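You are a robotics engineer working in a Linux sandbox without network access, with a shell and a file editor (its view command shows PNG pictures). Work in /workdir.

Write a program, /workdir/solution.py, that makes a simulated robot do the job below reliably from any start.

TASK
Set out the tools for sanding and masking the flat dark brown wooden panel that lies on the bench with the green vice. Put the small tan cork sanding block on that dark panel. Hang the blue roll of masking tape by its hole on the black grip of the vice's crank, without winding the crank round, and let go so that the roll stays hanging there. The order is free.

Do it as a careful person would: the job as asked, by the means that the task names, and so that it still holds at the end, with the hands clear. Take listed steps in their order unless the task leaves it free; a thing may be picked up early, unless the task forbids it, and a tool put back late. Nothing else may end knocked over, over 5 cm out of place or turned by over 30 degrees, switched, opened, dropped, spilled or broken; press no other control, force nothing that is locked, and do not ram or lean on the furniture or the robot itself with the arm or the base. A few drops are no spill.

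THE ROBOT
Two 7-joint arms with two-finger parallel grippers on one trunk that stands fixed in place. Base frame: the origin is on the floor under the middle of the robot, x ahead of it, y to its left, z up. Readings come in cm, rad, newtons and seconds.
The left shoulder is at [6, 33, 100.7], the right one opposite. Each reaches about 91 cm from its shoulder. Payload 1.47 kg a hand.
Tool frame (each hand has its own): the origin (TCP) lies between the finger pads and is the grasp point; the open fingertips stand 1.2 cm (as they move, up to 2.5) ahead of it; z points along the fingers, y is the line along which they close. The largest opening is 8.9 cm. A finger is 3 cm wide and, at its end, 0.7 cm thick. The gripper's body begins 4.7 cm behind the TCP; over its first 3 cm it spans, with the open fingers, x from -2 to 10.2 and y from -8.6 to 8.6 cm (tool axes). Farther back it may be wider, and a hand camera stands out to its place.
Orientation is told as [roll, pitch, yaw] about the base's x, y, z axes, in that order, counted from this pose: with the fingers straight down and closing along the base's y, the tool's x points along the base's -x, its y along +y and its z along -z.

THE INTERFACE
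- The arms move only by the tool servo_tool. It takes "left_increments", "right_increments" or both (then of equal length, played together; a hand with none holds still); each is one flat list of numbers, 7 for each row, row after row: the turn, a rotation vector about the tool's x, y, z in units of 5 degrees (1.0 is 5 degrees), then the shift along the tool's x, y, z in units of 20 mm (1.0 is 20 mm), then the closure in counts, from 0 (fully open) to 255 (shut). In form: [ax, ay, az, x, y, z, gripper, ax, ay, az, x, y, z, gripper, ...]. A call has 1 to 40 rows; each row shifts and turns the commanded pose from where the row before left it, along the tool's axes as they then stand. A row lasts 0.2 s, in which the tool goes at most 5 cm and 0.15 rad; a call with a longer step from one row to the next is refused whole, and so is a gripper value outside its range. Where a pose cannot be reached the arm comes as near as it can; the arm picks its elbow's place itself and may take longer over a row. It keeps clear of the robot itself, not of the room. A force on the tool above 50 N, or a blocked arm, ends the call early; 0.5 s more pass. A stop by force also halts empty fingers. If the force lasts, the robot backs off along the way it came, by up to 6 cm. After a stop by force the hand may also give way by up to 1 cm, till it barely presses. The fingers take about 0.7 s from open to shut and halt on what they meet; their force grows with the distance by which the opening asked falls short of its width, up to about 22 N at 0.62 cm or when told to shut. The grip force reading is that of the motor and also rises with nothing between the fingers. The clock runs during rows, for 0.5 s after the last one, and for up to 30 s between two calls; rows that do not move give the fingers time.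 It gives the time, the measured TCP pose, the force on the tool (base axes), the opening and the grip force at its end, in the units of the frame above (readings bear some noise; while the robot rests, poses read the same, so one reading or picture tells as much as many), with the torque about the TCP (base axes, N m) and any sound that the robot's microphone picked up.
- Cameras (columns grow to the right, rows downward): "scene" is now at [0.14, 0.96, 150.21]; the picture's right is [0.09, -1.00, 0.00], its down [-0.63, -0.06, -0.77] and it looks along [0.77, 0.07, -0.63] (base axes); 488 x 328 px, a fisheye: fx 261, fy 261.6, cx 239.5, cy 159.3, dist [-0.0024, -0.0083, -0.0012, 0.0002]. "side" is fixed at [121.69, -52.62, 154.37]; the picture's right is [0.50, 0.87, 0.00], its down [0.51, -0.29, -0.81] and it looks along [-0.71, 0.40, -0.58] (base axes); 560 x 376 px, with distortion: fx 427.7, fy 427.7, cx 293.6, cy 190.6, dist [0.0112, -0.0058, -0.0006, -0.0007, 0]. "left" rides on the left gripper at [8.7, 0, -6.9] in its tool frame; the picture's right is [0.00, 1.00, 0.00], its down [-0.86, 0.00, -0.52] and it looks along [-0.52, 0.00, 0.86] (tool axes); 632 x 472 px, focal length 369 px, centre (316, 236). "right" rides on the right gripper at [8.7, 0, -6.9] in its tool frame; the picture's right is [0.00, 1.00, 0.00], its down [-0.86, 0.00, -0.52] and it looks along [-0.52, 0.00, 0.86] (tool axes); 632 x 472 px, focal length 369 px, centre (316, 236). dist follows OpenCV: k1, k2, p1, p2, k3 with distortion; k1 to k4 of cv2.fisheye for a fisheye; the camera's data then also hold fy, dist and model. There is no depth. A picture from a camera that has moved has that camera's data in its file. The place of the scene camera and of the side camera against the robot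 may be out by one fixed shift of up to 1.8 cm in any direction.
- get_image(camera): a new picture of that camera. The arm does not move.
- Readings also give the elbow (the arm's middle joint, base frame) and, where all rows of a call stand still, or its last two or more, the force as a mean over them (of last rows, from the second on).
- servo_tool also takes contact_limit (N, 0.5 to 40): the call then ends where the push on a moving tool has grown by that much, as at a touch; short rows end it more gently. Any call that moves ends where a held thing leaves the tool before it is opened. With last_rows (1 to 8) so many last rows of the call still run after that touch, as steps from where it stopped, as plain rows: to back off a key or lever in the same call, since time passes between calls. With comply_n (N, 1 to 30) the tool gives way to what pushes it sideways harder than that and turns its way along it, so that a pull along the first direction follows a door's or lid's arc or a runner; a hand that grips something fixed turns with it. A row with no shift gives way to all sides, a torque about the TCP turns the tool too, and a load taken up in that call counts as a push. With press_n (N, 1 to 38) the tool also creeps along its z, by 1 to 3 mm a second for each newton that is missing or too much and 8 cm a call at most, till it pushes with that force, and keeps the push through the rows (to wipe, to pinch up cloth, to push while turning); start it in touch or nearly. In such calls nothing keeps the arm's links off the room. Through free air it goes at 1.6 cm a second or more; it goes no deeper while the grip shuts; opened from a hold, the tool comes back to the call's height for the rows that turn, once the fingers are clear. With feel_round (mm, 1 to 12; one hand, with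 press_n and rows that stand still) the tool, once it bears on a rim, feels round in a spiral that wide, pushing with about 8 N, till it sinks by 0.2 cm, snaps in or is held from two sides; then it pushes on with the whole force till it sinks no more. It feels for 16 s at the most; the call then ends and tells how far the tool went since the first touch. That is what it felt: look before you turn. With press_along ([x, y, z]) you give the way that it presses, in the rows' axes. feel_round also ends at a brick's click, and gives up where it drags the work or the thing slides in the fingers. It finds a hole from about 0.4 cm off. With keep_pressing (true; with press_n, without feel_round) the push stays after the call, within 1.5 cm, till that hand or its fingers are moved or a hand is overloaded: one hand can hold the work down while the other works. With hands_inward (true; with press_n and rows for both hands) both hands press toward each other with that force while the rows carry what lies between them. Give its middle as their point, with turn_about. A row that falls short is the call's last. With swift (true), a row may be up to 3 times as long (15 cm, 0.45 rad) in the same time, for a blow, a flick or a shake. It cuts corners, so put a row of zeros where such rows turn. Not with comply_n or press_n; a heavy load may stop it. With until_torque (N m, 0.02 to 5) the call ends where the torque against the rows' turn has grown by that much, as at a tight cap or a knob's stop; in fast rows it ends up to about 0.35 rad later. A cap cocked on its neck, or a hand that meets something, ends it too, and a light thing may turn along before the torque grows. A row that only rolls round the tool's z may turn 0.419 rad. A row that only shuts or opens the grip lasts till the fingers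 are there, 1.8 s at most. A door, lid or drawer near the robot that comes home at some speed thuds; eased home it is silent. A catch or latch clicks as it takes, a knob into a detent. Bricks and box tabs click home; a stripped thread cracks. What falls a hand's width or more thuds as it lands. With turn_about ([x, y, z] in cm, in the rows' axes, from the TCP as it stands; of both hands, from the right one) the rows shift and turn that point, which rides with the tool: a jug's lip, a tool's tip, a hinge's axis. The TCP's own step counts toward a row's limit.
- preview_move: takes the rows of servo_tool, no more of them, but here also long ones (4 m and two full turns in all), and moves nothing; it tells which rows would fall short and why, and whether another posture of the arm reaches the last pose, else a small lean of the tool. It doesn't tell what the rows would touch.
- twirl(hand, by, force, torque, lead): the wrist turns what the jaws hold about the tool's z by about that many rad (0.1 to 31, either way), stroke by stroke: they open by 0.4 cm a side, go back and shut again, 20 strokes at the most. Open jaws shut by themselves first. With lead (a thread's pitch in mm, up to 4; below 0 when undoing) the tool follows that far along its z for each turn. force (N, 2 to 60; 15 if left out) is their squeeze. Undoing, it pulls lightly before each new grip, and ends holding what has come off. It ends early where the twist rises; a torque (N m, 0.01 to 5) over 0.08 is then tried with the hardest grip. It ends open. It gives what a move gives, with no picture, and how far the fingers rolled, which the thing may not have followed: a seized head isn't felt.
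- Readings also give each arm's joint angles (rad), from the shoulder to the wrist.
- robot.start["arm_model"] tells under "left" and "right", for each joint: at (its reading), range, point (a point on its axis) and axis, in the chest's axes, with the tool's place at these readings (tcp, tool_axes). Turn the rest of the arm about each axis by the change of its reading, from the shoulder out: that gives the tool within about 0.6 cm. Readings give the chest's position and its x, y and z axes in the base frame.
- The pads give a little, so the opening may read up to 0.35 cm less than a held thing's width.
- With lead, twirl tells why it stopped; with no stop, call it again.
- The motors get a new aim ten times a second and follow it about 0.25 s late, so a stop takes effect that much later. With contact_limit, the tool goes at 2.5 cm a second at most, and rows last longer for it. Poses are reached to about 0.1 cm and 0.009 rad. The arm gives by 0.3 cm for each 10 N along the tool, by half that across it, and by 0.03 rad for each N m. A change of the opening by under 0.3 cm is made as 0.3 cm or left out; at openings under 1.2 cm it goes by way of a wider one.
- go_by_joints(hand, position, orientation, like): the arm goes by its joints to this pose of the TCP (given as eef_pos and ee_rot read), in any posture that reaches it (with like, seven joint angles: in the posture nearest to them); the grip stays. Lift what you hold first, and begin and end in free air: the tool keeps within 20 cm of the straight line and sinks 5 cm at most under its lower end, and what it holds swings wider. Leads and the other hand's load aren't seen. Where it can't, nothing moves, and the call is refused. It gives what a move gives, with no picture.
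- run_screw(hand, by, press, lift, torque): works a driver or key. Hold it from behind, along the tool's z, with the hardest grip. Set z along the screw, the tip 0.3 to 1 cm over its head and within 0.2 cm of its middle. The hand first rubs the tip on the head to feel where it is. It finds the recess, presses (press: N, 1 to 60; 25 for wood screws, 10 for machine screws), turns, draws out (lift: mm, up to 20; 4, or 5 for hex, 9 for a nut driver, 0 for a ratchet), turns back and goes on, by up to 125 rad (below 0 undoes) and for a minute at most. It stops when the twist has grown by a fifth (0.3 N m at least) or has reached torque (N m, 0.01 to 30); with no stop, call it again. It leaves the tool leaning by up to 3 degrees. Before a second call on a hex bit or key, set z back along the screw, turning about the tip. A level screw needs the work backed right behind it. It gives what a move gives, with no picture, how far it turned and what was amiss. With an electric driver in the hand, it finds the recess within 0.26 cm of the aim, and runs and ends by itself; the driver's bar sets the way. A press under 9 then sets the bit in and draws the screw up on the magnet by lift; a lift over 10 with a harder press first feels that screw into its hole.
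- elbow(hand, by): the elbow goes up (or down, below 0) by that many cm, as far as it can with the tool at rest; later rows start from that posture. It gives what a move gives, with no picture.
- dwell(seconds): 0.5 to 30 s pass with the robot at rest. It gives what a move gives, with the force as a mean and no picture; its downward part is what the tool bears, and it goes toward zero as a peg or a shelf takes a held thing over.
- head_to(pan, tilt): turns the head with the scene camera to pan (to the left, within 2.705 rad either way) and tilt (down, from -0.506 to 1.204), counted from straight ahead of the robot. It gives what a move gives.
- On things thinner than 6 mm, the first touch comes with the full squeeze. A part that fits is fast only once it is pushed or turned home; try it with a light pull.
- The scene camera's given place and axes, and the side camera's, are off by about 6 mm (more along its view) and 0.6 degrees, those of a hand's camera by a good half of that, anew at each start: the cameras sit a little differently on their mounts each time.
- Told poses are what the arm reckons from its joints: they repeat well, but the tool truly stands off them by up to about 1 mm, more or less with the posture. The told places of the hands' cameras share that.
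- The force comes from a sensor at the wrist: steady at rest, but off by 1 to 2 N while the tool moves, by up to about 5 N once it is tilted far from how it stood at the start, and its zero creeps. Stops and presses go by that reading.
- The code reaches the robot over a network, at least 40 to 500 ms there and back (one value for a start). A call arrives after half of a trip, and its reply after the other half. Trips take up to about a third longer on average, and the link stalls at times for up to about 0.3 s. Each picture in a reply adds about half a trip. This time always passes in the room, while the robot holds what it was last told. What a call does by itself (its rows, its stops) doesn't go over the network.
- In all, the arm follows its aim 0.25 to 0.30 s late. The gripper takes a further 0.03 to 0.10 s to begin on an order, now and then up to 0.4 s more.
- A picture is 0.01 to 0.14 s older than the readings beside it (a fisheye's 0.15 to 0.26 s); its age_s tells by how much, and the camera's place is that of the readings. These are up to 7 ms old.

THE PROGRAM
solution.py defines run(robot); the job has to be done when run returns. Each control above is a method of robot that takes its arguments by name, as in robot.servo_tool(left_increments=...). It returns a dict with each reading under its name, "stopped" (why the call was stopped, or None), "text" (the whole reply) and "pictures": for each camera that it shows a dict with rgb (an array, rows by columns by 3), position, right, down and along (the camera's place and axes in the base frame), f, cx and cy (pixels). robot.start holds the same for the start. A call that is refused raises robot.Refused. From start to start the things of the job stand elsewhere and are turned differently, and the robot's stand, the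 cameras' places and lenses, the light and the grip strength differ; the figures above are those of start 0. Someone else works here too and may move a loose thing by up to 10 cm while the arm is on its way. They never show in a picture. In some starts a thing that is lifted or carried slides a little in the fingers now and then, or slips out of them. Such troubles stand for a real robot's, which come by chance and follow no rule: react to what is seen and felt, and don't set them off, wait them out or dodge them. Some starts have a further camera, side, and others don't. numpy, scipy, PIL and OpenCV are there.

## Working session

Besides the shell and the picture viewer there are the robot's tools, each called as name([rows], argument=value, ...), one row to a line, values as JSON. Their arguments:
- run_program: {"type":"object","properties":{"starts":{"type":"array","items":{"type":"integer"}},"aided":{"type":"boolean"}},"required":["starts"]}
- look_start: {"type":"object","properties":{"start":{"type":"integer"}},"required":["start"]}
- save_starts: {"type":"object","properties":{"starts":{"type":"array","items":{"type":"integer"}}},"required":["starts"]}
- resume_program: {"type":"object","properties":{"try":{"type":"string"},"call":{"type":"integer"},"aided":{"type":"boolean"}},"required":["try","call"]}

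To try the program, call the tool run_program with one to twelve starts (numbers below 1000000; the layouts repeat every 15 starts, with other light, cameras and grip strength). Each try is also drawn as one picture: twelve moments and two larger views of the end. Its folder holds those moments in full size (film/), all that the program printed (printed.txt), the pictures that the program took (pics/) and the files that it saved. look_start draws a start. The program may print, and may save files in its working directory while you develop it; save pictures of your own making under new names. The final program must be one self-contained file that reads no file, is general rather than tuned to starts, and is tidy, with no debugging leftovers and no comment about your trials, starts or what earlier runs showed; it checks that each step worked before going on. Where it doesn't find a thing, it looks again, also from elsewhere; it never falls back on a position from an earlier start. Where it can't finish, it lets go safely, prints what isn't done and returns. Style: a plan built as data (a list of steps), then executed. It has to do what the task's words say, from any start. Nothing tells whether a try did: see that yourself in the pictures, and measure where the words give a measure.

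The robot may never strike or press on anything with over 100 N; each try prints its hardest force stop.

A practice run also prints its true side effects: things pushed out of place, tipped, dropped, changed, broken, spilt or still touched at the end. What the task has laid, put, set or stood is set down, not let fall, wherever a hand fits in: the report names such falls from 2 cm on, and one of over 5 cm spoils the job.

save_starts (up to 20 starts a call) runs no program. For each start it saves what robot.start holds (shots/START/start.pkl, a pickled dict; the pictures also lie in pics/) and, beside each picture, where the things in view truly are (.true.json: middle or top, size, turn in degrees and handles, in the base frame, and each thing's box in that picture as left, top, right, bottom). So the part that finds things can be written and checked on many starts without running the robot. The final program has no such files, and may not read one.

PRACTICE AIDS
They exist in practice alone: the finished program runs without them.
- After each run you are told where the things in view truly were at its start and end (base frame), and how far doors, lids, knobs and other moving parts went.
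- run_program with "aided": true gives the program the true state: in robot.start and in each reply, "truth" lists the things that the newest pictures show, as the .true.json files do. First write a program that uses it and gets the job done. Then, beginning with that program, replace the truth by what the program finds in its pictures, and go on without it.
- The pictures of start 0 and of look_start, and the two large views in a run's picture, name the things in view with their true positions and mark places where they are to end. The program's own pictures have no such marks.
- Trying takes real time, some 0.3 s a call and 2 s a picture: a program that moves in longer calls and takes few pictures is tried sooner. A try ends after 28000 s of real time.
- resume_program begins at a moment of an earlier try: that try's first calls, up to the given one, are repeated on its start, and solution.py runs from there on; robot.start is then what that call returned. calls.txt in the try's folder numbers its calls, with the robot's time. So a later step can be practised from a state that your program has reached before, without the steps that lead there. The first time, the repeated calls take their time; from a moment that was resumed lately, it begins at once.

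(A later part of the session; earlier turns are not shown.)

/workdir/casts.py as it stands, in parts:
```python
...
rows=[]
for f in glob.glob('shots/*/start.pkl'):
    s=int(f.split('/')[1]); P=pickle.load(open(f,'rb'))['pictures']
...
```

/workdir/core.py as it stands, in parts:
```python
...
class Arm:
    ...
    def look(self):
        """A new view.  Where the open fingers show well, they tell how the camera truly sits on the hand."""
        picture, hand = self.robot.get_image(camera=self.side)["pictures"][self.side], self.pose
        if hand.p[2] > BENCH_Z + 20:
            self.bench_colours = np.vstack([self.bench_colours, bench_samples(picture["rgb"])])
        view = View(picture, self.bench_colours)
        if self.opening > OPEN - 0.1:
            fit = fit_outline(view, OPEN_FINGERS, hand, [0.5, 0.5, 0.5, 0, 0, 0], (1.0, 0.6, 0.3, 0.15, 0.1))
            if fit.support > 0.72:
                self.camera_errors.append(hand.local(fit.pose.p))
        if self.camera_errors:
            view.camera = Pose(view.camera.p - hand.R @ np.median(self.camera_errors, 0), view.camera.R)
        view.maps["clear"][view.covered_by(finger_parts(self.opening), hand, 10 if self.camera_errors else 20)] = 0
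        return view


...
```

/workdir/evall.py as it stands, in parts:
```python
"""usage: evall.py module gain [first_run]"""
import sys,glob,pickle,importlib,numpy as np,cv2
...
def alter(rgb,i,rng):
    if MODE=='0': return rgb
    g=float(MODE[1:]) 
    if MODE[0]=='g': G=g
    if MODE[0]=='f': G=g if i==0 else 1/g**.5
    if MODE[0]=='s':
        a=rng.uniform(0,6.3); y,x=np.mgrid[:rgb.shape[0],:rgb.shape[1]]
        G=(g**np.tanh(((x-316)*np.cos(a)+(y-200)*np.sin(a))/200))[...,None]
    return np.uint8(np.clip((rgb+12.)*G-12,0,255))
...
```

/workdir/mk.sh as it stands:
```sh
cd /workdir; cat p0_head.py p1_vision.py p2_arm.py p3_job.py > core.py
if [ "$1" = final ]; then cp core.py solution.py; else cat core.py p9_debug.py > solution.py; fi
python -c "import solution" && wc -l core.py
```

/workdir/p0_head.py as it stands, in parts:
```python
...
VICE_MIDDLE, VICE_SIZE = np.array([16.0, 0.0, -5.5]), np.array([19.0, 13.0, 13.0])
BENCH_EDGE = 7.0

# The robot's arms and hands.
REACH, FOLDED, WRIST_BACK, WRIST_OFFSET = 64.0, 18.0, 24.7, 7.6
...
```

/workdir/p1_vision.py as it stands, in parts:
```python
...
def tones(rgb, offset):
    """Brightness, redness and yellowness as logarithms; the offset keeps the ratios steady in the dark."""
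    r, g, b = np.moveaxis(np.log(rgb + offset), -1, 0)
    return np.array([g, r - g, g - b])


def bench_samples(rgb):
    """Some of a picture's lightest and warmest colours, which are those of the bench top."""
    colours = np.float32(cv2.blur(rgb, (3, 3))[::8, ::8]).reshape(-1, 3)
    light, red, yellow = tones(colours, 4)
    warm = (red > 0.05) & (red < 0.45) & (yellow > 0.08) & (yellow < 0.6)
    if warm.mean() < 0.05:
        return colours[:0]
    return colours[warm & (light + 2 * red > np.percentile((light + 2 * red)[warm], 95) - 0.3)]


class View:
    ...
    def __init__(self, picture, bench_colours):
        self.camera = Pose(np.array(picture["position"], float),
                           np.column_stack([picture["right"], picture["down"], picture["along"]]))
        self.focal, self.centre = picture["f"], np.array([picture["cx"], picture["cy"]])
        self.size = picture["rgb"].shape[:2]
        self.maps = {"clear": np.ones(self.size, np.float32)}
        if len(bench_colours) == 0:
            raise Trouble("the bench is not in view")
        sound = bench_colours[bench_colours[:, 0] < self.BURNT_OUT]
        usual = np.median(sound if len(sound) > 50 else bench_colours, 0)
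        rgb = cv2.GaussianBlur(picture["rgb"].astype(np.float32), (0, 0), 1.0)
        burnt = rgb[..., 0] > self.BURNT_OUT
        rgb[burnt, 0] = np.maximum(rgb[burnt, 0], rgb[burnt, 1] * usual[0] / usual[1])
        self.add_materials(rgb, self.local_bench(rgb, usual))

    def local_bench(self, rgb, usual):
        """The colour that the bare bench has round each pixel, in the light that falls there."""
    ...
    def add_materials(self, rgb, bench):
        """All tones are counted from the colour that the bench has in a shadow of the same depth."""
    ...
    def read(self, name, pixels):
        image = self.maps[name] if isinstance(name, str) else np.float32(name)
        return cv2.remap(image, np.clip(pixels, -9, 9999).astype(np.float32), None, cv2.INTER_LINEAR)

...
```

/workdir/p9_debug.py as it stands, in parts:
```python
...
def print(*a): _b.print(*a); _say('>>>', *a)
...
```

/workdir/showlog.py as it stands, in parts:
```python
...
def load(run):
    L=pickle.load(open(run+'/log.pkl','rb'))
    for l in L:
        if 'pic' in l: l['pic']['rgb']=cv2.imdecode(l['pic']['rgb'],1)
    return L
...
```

View /workdir/v/a.png

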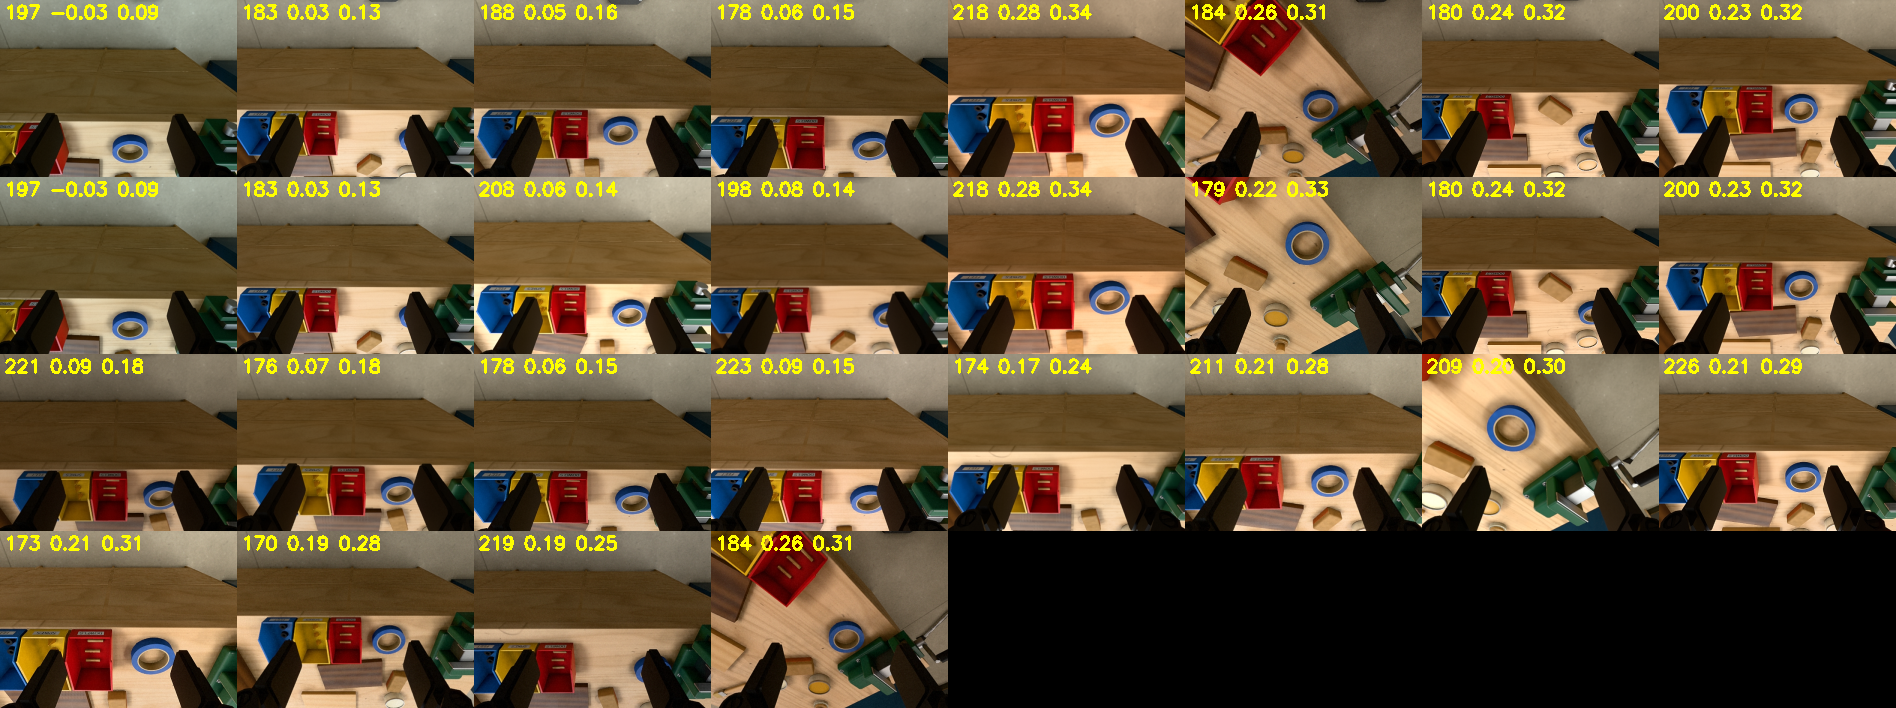

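```bash
cd /workdir && python - <<'E'
import pickle,numpy as np,cv2,glob
from core import tones
R=[]
for f in glob.glob('shots/*/start.pkl'):
    s=int(f.split('/')[1]); P=pickle.load(open(f,'rb'))['pictures']
    if 'side' not in P: continue
    c=cv2.blur(P['side']['rgb'],(5,5)).astype(float)[::4,::4].reshape(-1,3); l,r,y=tones(c,4)
    ok=(l>np.log(60))&(np.abs(r)<.5)&(np.abs(y)<.7)&(c[:,0]<250); sc=l+2*r; m=ok&(sc>np.percentile(sc[ok],95)-.25)
    R.append((s,*tones(np.median(c[m],0),4)[1:]))
R=np.array(R); print(len(R),np.percentile(R[:,1],[0,2,50,98,100]).round(2),np.percentile(R[:,2],[0,2,50,98,100]).round(2))
P=pickle.load(open('shots/203/start.pkl','rb'))['pictures']['scene']['rgb']; print(tones(np.median(P[150:170,270:330].reshape(-1,3),0),4))
s=open('p1_vision.py').read()
s=s.replace("warm = (red > 0.05) & (red < 0.45) & (yellow > 0.08) & (yellow < 0.6)","warm = (red > -0.03) & (red < 0.45) & (yellow > 0.03) & (yellow < 0.6)")
open('p1_vision.py','w').write(s)
s=open('evall.py').read()
s=s.replace("    if MODE[0]=='g': G=g\n","    if MODE[0]=='g': G=g\n    if MODE[0]=='c': G=np.array([g,1,1/g])\n")
open('evall.py','w').write(s)
E
sh mk.sh; python evall.py core c0.88 | grep -v 'hold roll\|close roll'; python evall.py core c1.1 | grep -v 'hold roll\|close roll'
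```

```text
95 [0.13 0.14 0.18 0.23 0.26] [0.22 0.22 0.28 0.32 0.34]
[5.06259503 0.06136895 0.16475523]
1197 core.py
===== ['core', 'c0.88']
close block 105  p2/10/50 [0.88 0.89 1.  ] err50/98 [0.08 0.32] 011_start15:14=0.86 014_start130:8=0.86 011_start25:10=0.88 011_start19:10=0.88
false block 8 pass 1 013_start118:0=1.41 017_start163:0=1.37 013_start118:3=1.36 017_start161:3=1.35
false panel 29 pass 0 011_start29:13=1.37 013_start119:19=1.36 013_start112:33=1.36 013_start112:51=1.33
find block 317 fail 1 p2/10/50 [1.49 1.62 1.85] err50/98 [0.21 0.54] 013_start109:10=1.41 014_start109:10=1.44 014_start109:6=1.44 017_start156:5=1.45
find panel 236 fail 1 p2/10/50 [1.65 1.8  1.97] err50/98 [0.18 0.51] 016_start139:5=1.34 011_start15:4=1.53 017_start152:51=1.56 017_start163:4=1.58
find roll 126 fail 0 p2/10/50 [1.64 1.75 1.9 ] err50/98 [0.21 0.59] 017_start153:0=1.60 011_start15:11=1.60 014_start127:4=1.63 016_start142:4=1.65
grip 80 missed ['017_start152:2'] err 0.58 max 0.85
hold block 82  p2/10/50 [0.77 0.88 0.97] err50/98 [0.19 0.38] 017_start153:11=0.66 011_start19:16=0.68 011_start15:15=0.83 016_start139:11=0.84
vice 40 missed [] err 0.94 max 1.18
===== ['core', 'c1.1']
close block 105  p2/10/50 [0.99 0.99 1.  ] err50/98 [0.08 0.3 ] 017_start162:9=0.98 011_start15:13=0.99 011_start22:9=0.99 011_start15:14=0.99
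false block 1 pass 0 017_start152:17=0.99
false panel 31 pass 0 011_start29:13=1.36 013_start119:19=1.36 013_start112:33=1.33 013_start112:51=1.32
find block 317 fail 3 p2/10/50 [1.55 1.82 1.96] err50/98 [0.17 0.5 ] 017_start152:49=0.76 017_start152:79=1.35 017_start152:88=1.37 017_start152:67=1.42
find panel 236 fail 1 p2/10/50 [1.69 1.81 1.96] err50/98 [0.18 0.5 ] 016_start139:5=1.37 014_start130:4=1.55 011_start15:4=1.59 011_start15:11=1.62
find roll 126 fail 0 p2/10/50 [1.68 1.79 1.91] err50/98 [0.19 0.59] 014_start127:4=1.66 017_start153:0=1.68 014_start120:3=1.68 011_start15:11=1.69
grip 80 missed ['014_start134:1', '017_start152:2'] err 0.58 max 0.85
hold block 82  p2/10/50 [0.86 0.91 1.  ] err50/98 [0.17 0.34] 017_start153:11=0.66 013_start109:56=0.85 011_start29:11=0.86 011_start23:10=0.88
vice 40 missed [] err 0.95 max 1.18
```

```bash
cd /workdir && python - <<'E'
s=open('p1_vision.py').read()
s=s.replace('''        self.add_materials(rgb, self.local_bench(rgb, usual))
''','''        balance = np.float32(usual[1] * BENCH_TINT / usual)
        self.add_materials(rgb * balance, self.local_bench(rgb * balance, usual * balance))
''')
open('p1_vision.py','w').write(s)
s=open('p0_head.py').read()
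s=s.replace("BENCH_EDGE = 7.0\n","BENCH_EDGE = 7.0\nBENCH_TINT = np.array([1.22, 1.0, 0.75])\n")
open('p0_head.py','w').write(s)
E
sh mk.sh; for m in 0 c0.88 c1.1; do python evall.py core $m | grep -v 'hold roll\|close roll\|vice'; done
```

```text
1199 core.py
===== ['core', '0']
close block 105  p2/10/50 [0.96 0.99 1.  ] err50/98 [0.08 0.3 ] 014_start130:8=0.94 011_start15:13=0.96 011_start25:10=0.96 011_start15:14=0.96
false block 2 pass 0 017_start163:3=1.37 017_start163:0=1.20
false panel 30 pass 0 011_start29:13=1.36 013_start119:19=1.36 013_start112:33=1.33 013_start112:51=1.33
find block 317 fail 0 p2/10/50 [1.75 1.83 1.94] err50/98 [0.2  0.52] 014_start130:4=1.63 013_start118:5=1.68 011_start25:6=1.69 017_start163:11=1.72
find panel 236 fail 1 p2/10/50 [1.65 1.82 1.96] err50/98 [0.18 0.53] 016_start139:5=1.48 017_start163:4=1.52 011_start15:4=1.53 014_start130:4=1.55
find roll 126 fail 0 p2/10/50 [1.65 1.77 1.91] err50/98 [0.2  0.59] 017_start153:0=1.56 016_start142:4=1.65 011_start15:11=1.65 014_start127:4=1.65
grip 80 missed ['017_start152:2'] err 0.58 max 0.85
hold block 82  p2/10/50 [0.87 0.91 0.98] err50/98 [0.18 0.35] 017_start153:11=0.66 011_start29:11=0.86 013_start109:56=0.88 013_start109:17=0.88
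===== ['core', 'c0.88']
close block 105  p2/10/50 [0.98 0.99 1.  ] err50/98 [0.08 0.3 ] 011_start15:13=0.96 011_start15:14=0.97 017_start162:9=0.98 011_start22:9=0.99
false block 1 pass 0 017_start163:3=1.37
false panel 27 pass 0 011_start29:13=1.37 013_start119:19=1.36 013_start112:33=1.33 013_start112:51=1.33
find block 317 fail 1 p2/10/50 [1.73 1.84 1.95] err50/98 [0.18 0.5 ] 017_start152:49=1.31 014_start130:4=1.68 017_start152:88=1.69 017_start152:79=1.72
find panel 236 fail 1 p2/10/50 [1.68 1.8  1.96] err50/98 [0.18 0.54] 016_start139:5=1.33 017_start163:4=1.52 011_start15:4=1.53 017_start152:51=1.59
find roll 126 fail 0 p2/10/50 [1.66 1.76 1.91] err50/98 [0.21 0.6 ] 017_start153:0=1.55 011_start15:11=1.61 016_start142:4=1.65 014_start127:4=1.66
grip 80 missed ['017_start152:2'] err 0.58 max 0.85
hold block 82  p2/10/50 [0.87 0.91 0.98] err50/98 [0.19 0.35] 017_start153:11=0.65 011_start29:11=0.86 013_start109:56=0.88 014_start134:13=0.90
===== ['core', 'c1.1']
close block 105  p2/10/50 [0.9  0.97 1.  ] err50/98 [0.08 0.31] 011_start25:9=0.89 011_start25:10=0.90 014_start130:8=0.90 011_start15:13=0.92
false block 4 pass 0 017_start163:0=1.37 013_start119:7=1.30 017_start163:3=1.29 013_start118:3=1.28
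false panel 32 pass 0 011_start29:13=1.36 013_start119:19=1.35 013_start112:33=1.35 013_start112:51=1.32
find block 317 fail 0 p2/10/50 [1.6  1.7  1.92] err50/98 [0.2  0.53] 011_start25:6=1.51 017_start152:54=1.54 017_start152:69=1.55 017_start156:5=1.57
find panel 236 fail 3 p2/10/50 [1.57 1.77 1.95] err50/98 [0.18 0.54] 016_start139:5=1.29 014_start130:4=1.48 017_start163:4=1.49 011_start15:4=1.53
find roll 126 fail 0 p2/10/50 [1.67 1.78 1.91] err50/98 [0.2 0.6] 014_start127:4=1.65 016_start142:4=1.67 014_start120:3=1.67 011_start15:11=1.67
grip 80 missed ['014_start134:1', '017_start152:2'] err 0.58 max 0.86
hold block 82  p2/10/50 [0.83 0.9  0.97] err50/98 [0.18 0.35] 017_start153:11=0.67 011_start19:16=0.79 011_start29:11=0.86 016_start139:11=0.87
```

run_program(starts=[152,197,218,221,174,173,184,209], aided=true)

```text
start 152: the program ran to its end; ended at 105 s after 65 calls; force stops 0; side effects: none; picture: runs/021_start152/film.png
truly, at the start (base frame, cm): cork sanding block middle [87.4, -14.3, 89.7], turned -67.0 degrees; walnut top panel middle [80.2, -37.7, 88.9], turned 87.0 degrees; masking tape middle [65.8, -13.9, 89.2], turned 20.0 degrees; bench vice crank middle [49.9, 10.0, 97.3], turned to 0.0 degrees (shut 0.0, open 2400.0); bench vice jaw middle [57.8, 10.0, 95.4], slid to 0.0 (shut 0.0, open 6.0); wooden dowel middle [58.5, -38.6, 88.7], turned -90.0 degrees; parts bin middle [62.5, -39.3, 91.6], turned -90.0 degrees; wooden dowel middle [62.0, -39.7, 88.7], turned -90.0 degrees; wooden dowel middle [65.5, -39.9, 88.7], turned -90.0 degrees; brass spike middle [58.5, -49.7, 89.5], turned -90.0 degrees; brass spike middle [62.0, -49.8, 89.5], turned -90.0 degrees; parts bin middle [62.5, -49.8, 91.6], turned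 -90.0 degrees
truly, at the end (base frame, cm): cork sanding block middle [80.3, -37.9, 91.5], turned -139.0 degrees; walnut top panel middle [80.2, -37.7, 88.9], turned 87.0 degrees; masking tape middle [47.6, 10.0, 97.3], turned 91.0 degrees; brass spike middle [58.5, -49.7, 89.5], turned -90.0 degrees
truly, parts that move: bench vice crank turns from 0 (shut) to 2400 (open) degrees: 0 at the start, 0 to 0 on the way, 0 at the end; bench vice jaw slides from 0 (shut) to 60 (open) mm: 0 at the start, 0 to 0 on the way, 0 at the end; first woofer screw slides from 0 (shut) to 14 (open) mm: 0 at the start, 0 to 0 on the way, 0 at the end
Done: get ready and find the vice
Done: put the cork block on the dark panel
Done: hang the roll of tape on the crank's grip
Done: take the hands clear

start 197: the program ran to its end; ended at 144 s after 101 calls; force stops 0; side effects: none; picture: runs/021_start197/film.png
truly, at the start (base frame, cm): cork sanding block middle [87.4, -14.3, 89.7], turned -67.0 degrees; walnut top panel middle [80.2, -37.7, 88.9], turned 87.0 degrees; masking tape middle [65.8, -13.9, 89.2], turned 20.0 degrees; bench vice crank middle [49.9, 10.0, 97.3], turned to 0.0 degrees (shut 0.0, open 2400.0); bench vice jaw middle [57.8, 10.0, 95.4], slid to 0.0 (shut 0.0, open 6.0); wooden dowel middle [58.5, -38.6, 88.7], turned -90.0 degrees; parts bin middle [62.5, -39.3, 91.6], turned -90.0 degrees; wooden dowel middle [62.0, -39.7, 88.7], turned -90.0 degrees; brass spike middle [58.5, -49.7, 89.5], turned -90.0 degrees
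truly, at the end (base frame, cm): cork sanding block middle [80.0, -37.5, 91.5], turned -94.0 degrees; walnut top panel middle [80.2, -37.7, 88.9], turned 87.0 degrees; masking tape middle [47.6, 10.0, 97.3], turned 89.0 degrees; brass spike middle [58.5, -49.7, 89.5], turned -90.0 degrees
truly, parts that move: bench vice crank turns from 0 (shut) to 2400 (open) degrees: 0 at the start, 0 to 0 on the way, 0 at the end; bench vice jaw slides from 0 (shut) to 60 (open) mm: 0 at the start, 0 to 0 on the way, 0 at the end
While trying to put the cork block on the dark panel: stopped in row 8 (right hand): the held thing left the tool; the commanded pose is now the measured one
While trying to put the cork block on the dark panel: stopped in row 4 (right hand): the held thing left the tool; the commanded pose is now the measured one
Done: get ready and find the vice
Done: put the cork block on the dark panel
Done: hang the roll of tape on the crank's grip
Done: take the hands clear

start 218: the program ran to its end; ended at 97 s after 65 calls; force stops 0; side effects: none; picture: runs/021_start218/film.png
truly, at the start (base frame, cm): cork sanding block middle [81.1, -23.8, 89.7], turned 94.0 degrees; walnut top panel middle [80.1, -47.0, 88.9], turned 93.0 degrees; masking tape middle [58.6, -14.6, 89.2], turned -41.0 degrees; bench vice crank middle [44.9, 10.0, 97.3], turned to 0.0 degrees (shut 0.0, open 2400.0); bench vice jaw middle [52.8, 10.0, 95.4], slid to 0.0 (shut 0.0, open 6.0); wooden dowel middle [53.5, -29.4, 88.7], turned -90.0 degrees; parts bin middle [57.5, -30.1, 91.6], turned -90.0 degrees; wooden dowel middle [57.0, -30.5, 88.7], turned -90.0 degrees; brass spike middle [53.5, -40.5, 89.5], turned -90.0 degrees; wooden dowel middle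 [60.5, -30.7, 88.7], turned -90.0 degrees; parts bin middle [57.5, -40.6, 91.6], turned -90.0 degrees; brass spike middle [57.0, -40.6, 89.5], turned -90.0 degrees; brass spike middle [60.5, -40.4, 89.5], turned -90.0 degrees; rubber foot middle [53.5, -51.1, 88.8], turned -90.0 degrees; parts bin middle [57.5, -51.1, 91.6], turned -90.0 degrees; rubber foot middle [57.0, -51.7, 88.8], turned -90.0 degrees
truly, at the end (base frame, cm): cork sanding block middle [80.0, -46.7, 91.5], turned 78.0 degrees; walnut top panel middle [80.1, -47.0, 88.9], turned 93.0 degrees; masking tape middle [42.6, 10.0, 97.2], turned -89.0 degrees; rubber foot middle [53.5, -51.1, 88.8], turned -90.0 degrees; parts bin middle [57.5, -51.1, 91.6], turned -90.0 degrees; brass spike middle [53.5, -40.5, 89.5], turned -90.0 degrees; rubber foot middle [57.0, -51.7, 88.8], turned -90.0 degrees; parts bin middle [57.5, -40.6, 91.6], turned -90.0 degrees
truly, parts that move: bench vice crank turns from 0 (shut) to 2400 (open) degrees: 0 at the start, 0 to 0 on the way, 0 at the end; bench vice jaw slides from 0 (shut) to 60 (open) mm: 0 at the start, 0 to 0 on the way, 0 at the end; first woofer screw slides from 0 (shut) to 14 (open) mm: 0 at the start, 0 to 0 on the way, 0 at the end
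Done: get ready and find the vice
Done: put the cork block on the dark panel
Done: hang the roll of tape on the crank's grip
Done: take the hands clear

start 221: the program ran to its end; ended at 150 s after 101 calls; force stops 0; side effects: none; picture: runs/021_start221/film.png
truly, at the start (base frame, cm): cork sanding block middle [82.1, -0.5, 89.7], turned -70.0 degrees; walnut top panel middle [84.7, -20.2, 88.9], turned -89.0 degrees; masking tape middle [65.3, -2.9, 89.2], turned 115.0 degrees; bench vice crank middle [49.9, 20.0, 97.3], turned to 0.0 degrees (shut 0.0, open 2400.0); bench vice jaw middle [57.8, 20.0, 95.4], slid to 0.0 (shut 0.0, open 6.0); wooden dowel middle [58.5, -18.5, 88.7], turned -90.0 degrees; brass spike middle [58.5, -29.6, 89.5], turned -90.0 degrees; parts bin middle [62.5, -19.2, 91.6], turned -90.0 degrees; wooden dowel middle [62.0, -19.6, 88.7], turned -90.0 degrees; brass spike middle [62.0, -29.7, 89.5], turned -90.0 degrees; parts bin middle [62.5, -29.7, 91.6], turned -90.0 degrees; wooden dowel middle [65.5, -19.8, 88.7], turned -90.0 degrees; brass spike middle [65.5, -29.5, 89.5], turned -90.0 degrees; rubber foot middle [58.5, -40.2, 88.8], turned -90.0 degrees; parts bin middle [62.5, -40.2, 91.6], turned -90.0 degrees
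truly, at the end (base frame, cm): cork sanding block middle [84.4, -20.2, 91.5], turned -90.0 degrees; walnut top panel middle [84.7, -20.2, 88.9], turned -89.0 degrees; masking tape middle [47.6, 20.0, 97.3], turned 89.0 degrees
truly, parts that move: bench vice crank turns from 0 (shut) to 2400 (open) degrees: 0 at the start, 0 to 0 on the way, 0 at the end; bench vice jaw slides from 0 (shut) to 60 (open) mm: 0 at the start, 0 to 0 on the way, 0 at the end; fourth woofer screw slides from 0 (shut) to 14 (open) mm: 0 at the start, 0 to 0 on the way, 0 at the end
While trying to put the cork block on the dark panel: the block slid down in the fingers
While trying to put the cork block on the dark panel: the block slid down in the fingers
Done: get ready and find the vice
Done: put the cork block on the dark panel
Done: hang the roll of tape on the crank's grip
Done: take the hands clear

start 174: the program ran to its end; ended at 203 s after 133 calls; force stops 0; side effects: none; picture: runs/021_start174/film.png
truly, at the start (base frame, cm): cork sanding block middle [82.7, -7.0, 89.7], turned 106.0 degrees; walnut top panel middle [82.5, -28.0, 88.9], turned -90.0 degrees; masking tape middle [65.7, 6.5, 89.2], turned 142.0 degrees; bench vice crank middle [44.9, 20.0, 97.3], turned to 0.0 degrees (shut 0.0, open 2400.0); bench vice jaw middle [52.8, 20.0, 95.4], slid to 0.0 (shut 0.0, open 6.0); wooden dowel middle [58.0, -23.3, 88.7], turned -90.0 degrees; parts bin middle [62.0, -24.0, 91.6], turned -90.0 degrees; wooden dowel middle [61.5, -24.4, 88.7], turned -90.0 degrees; wooden dowel middle [65.0, -24.6, 88.7], turned -90.0 degrees; brass spike middle [61.5, -34.5, 89.5], turned -90.0 degrees; parts bin middle [62.0, -34.5, 91.6], turned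 -90.0 degrees; rubber foot middle [58.0, -45.0, 88.8], turned -90.0 degrees
truly, at the end (base frame, cm): cork sanding block middle [82.5, -28.3, 91.5], turned 90.0 degrees; walnut top panel middle [82.5, -28.0, 88.9], turned -90.0 degrees; masking tape middle [42.5, 20.0, 97.3], turned 87.0 degrees; first woofer screw middle [68.3, -64.4, 104.3], slid to 0.0 (shut 0.0, open 1.4); bench vice crank middle [44.9, 20.0, 97.3], turned to 0.0 degrees (shut 0.0, open 2400.0)
truly, parts that move: bench vice crank turns from 0 (shut) to 2400 (open) degrees: 0 at the start, 0 to 0 on the way, 0 at the end; bench vice jaw slides from 0 (shut) to 60 (open) mm: 0 at the start, 0 to 0 on the way, 0 at the end; first woofer screw slides from 0 (shut) to 14 (open) mm: 0 at the start, 0 to 0 on the way, 0 at the end
While trying to put the cork block on the dark panel: the block slid down in the fingers
While trying to put the cork block on the dark panel: the block does not lie wholly on the panel
While trying to put the cork block on the dark panel: the block has moved
While trying to put the cork block on the dark panel: stopped in row 4 (right hand): the held thing left the tool; the commanded pose is now the measured one
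Done: get ready and find the vice
Done: put the cork block on the dark panel
Done: hang the roll of tape on the crank's grip
Done: take the hands clear

start 173: the program ran to its end; ended at 113 s after 65 calls; force stops 0; side effects: none; picture: runs/021_start173/film.png
truly, at the start (base frame, cm): cork sanding block middle [81.1, -23.8, 89.7], turned 94.0 degrees; walnut top panel middle [80.1, -47.0, 88.9], turned 93.0 degrees; masking tape middle [58.6, -14.6, 89.2], turned -41.0 degrees; bench vice crank middle [44.9, 10.0, 97.3], turned to 0.0 degrees (shut 0.0, open 2400.0); wooden dowel middle [53.5, -29.4, 88.7], turned -90.0 degrees; bench vice jaw middle [52.8, 10.0, 95.4], slid to 0.0 (shut 0.0, open 6.0); parts bin middle [57.5, -30.1, 91.6], turned -90.0 degrees; wooden dowel middle [57.0, -30.5, 88.7], turned -90.0 degrees; brass spike middle [53.5, -40.5, 89.5], turned -90.0 degrees; wooden dowel middle [60.5, -30.7, 88.7], turned -90.0 degrees; parts bin middle [57.5, -40.6, 91.6], turned -90.0 degrees; brass spike middle [57.0, -40.6, 89.5], turned -90.0 degrees; rubber foot middle [53.5, -51.1, 88.8], turned -90.0 degrees; parts bin middle [57.5, -51.1, 91.6], turned -90.0 degrees; rubber foot middle [57.0, -51.7, 88.8], turned -90.0 degrees
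truly, at the end (base frame, cm): cork sanding block middle [79.9, -47.1, 91.5], turned 93.0 degrees; walnut top panel middle [80.1, -47.0, 88.9], turned 93.0 degrees; masking tape middle [42.6, 10.0, 97.2], turned -92.0 degrees; rubber foot middle [53.5, -51.1, 88.8], turned -90.0 degrees; parts bin middle [57.5, -51.1, 91.6], turned -90.0 degrees; brass spike middle [53.5, -40.5, 89.5], turned -90.0 degrees; rubber foot middle [57.0, -51.7, 88.8], turned -90.0 degrees; parts bin middle [57.5, -40.6, 91.6], turned -90.0 degrees
truly, parts that move: bench vice crank turns from 0 (shut) to 2400 (open) degrees: 0 at the start, 0 to 0 on the way, 0 at the end; bench vice jaw slides from 0 (shut) to 60 (open) mm: 0 at the start, 0 to 0 on the way, 0 at the end; first woofer screw slides from 0 (shut) to 14 (open) mm: 0 at the start, 0 to 0 on the way, 0 at the end; fourth woofer screw slides from 0 (shut) to 14 (open) mm: 0 at the start, 0 to 0 on the way, 0 at the end
Done: get ready and find the vice
Done: put the cork block on the dark panel
Done: hang the roll of tape on the crank's grip
Done: take the hands clear

start 184: the program ran to its end; ended at 105 s after 67 calls; force stops 0; side effects: none; picture: runs/021_start184/film.png
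truly, at the start (base frame, cm): cork sanding block middle [65.8, -61.2, 89.7], turned 4.0 degrees; walnut top panel middle [32.5, -84.7, 88.9], turned -124.0 degrees; masking tape middle [52.2, -44.3, 89.2], turned -55.0 degrees; bench vice crank middle [49.4, -21.1, 97.3], turned to 0.0 degrees (shut 0.0, open 2400.0); parts bin middle [30.0, -58.4, 91.6], turned -135.0 degrees; bench vice jaw middle [55.0, -26.7, 95.4], slid to 0.0 (shut 0.0, open 6.0); wooden dowel middle [27.7, -55.1, 88.7], turned -135.0 degrees; wooden dowel middle [29.4, -58.3, 88.7], turned -135.0 degrees; wooden dowel middle [31.7, -60.9, 88.7], turned -135.0 degrees; parts bin middle [22.6, -65.8, 91.6], turned -135.0 degrees; brass spike middle [19.8, -62.9, 89.5], turned -135.0 degrees; brass spike middle [22.2, -65.5, 89.5], turned -135.0 degrees; brass spike middle [24.8, -67.8, 89.5], turned -135.0 degrees; parts bin middle [15.1, -73.3, 91.6], turned -135.0 degrees; rubber foot middle [12.3, -70.4, 88.8], turned -135.0 degrees; rubber foot middle [14.4, -73.3, 88.8], turned -135.0 degrees
truly, at the end (base frame, cm): cork sanding block middle [32.4, -84.9, 91.5], turned 11.0 degrees; walnut top panel middle [32.5, -84.7, 88.9], turned -124.0 degrees; masking tape middle [47.8, -19.5, 97.3], turned -135.0 degrees; parts bin middle [30.0, -58.4, 91.6], turned -135.0 degrees; wooden dowel middle [27.7, -55.1, 88.7], turned -135.0 degrees; wooden dowel middle [29.4, -58.3, 88.7], turned -135.0 degrees; wooden dowel middle [31.7, -60.9, 88.7], turned -135.0 degrees; parts bin middle [22.6, -65.8, 91.6], turned -135.0 degrees; brass spike middle [24.8, -67.8, 89.5], turned -135.0 degrees; brass spike middle [22.2, -65.5, 89.5], turned -135.0 degrees; brass spike middle [19.8, -62.9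, 89.5], turned -135.0 degrees; bench vice jaw middle [55.0, -26.7, 95.4], slid to 0.0 (shut 0.0, open 6.0)
truly, parts that move: bench vice crank turns from 0 (shut) to 2400 (open) degrees: 0 at the start, 0 to 0 on the way, 0 at the end; bench vice jaw slides from 0 (shut) to 60 (open) mm: 0 at the start, 0 to 0 on the way, 0 at the end; first woofer screw slides from 0 (shut) to 14 (open) mm: 0 at the start, 0 to 0 on the way, 0 at the end
Done: get ready and find the vice
Done: put the cork block on the dark panel
Done: hang the roll of tape on the crank's grip
Done: take the hands clear

start 209: the program ran to its end; ended at 117 s after 69 calls; force stops 0; side effects: none; picture: runs/021_start209/film.png
truly, at the start (base frame, cm): cork sanding block middle [53.3, -65.6, 89.7], turned -35.0 degrees; walnut top panel middle [33.8, -84.7, 88.9], turned -153.0 degrees; masking tape middle [44.2, -47.9, 89.2], turned 69.0 degrees; bench vice crank middle [49.4, -21.1, 97.3], turned to 0.0 degrees (shut 0.0, open 2400.0); bench vice jaw middle [55.0, -26.7, 95.4], slid to 0.0 (shut 0.0, open 6.0); wooden dowel middle [22.9, -59.9, 88.7], turned -135.0 degrees; parts bin middle [25.2, -63.2, 91.6], turned -135.0 degrees; wooden dowel middle [24.6, -63.1, 88.7], turned -135.0 degrees; parts bin middle [17.7, -70.6, 91.6], turned -135.0 degrees; brass spike middle [15.0, -67.7, 89.5], turned -135.0 degrees; brass spike middle [17.4, -70.3, 89.5], turned -135.0 degrees; wax tin middle [71.5, -58.6, 89.6], turned 45.0 degrees
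truly, at the end (base frame, cm): cork sanding block middle [33.6, -84.7, 91.5], turned -154.0 degrees; walnut top panel middle [33.8, -84.7, 88.9], turned -153.0 degrees; masking tape middle [47.8, -19.6, 97.3], turned 46.0 degrees; parts bin middle [25.2, -63.2, 91.6], turned -135.0 degrees; wooden dowel middle [22.9, -59.9, 88.7], turned -135.0 degrees; wooden dowel middle [24.6, -63.1, 88.7], turned -135.0 degrees; wooden dowel middle [26.9, -65.7, 88.7], turned -135.0 degrees
truly, parts that move: bench vice crank turns from 0 (shut) to 2400 (open) degrees: 0 at the start, 0 to 0 on the way, 0 at the end; bench vice jaw slides from 0 (shut) to 60 (open) mm: 0 at the start, 0 to 0 on the way, 0 at the end; first woofer screw slides from 0 (shut) to 14 (open) mm: 0 at the start, 0 to 0 on the way, 0 at the end; fourth woofer screw slides from 0 (shut) to 14 (open) mm: 0 at the start, 0 to 0 on the way, 0 at the end
Done: get ready and find the vice
Done: put the cork block on the dark panel
Done: hang the roll of tape on the crank's grip
Done: take the hands clear
```

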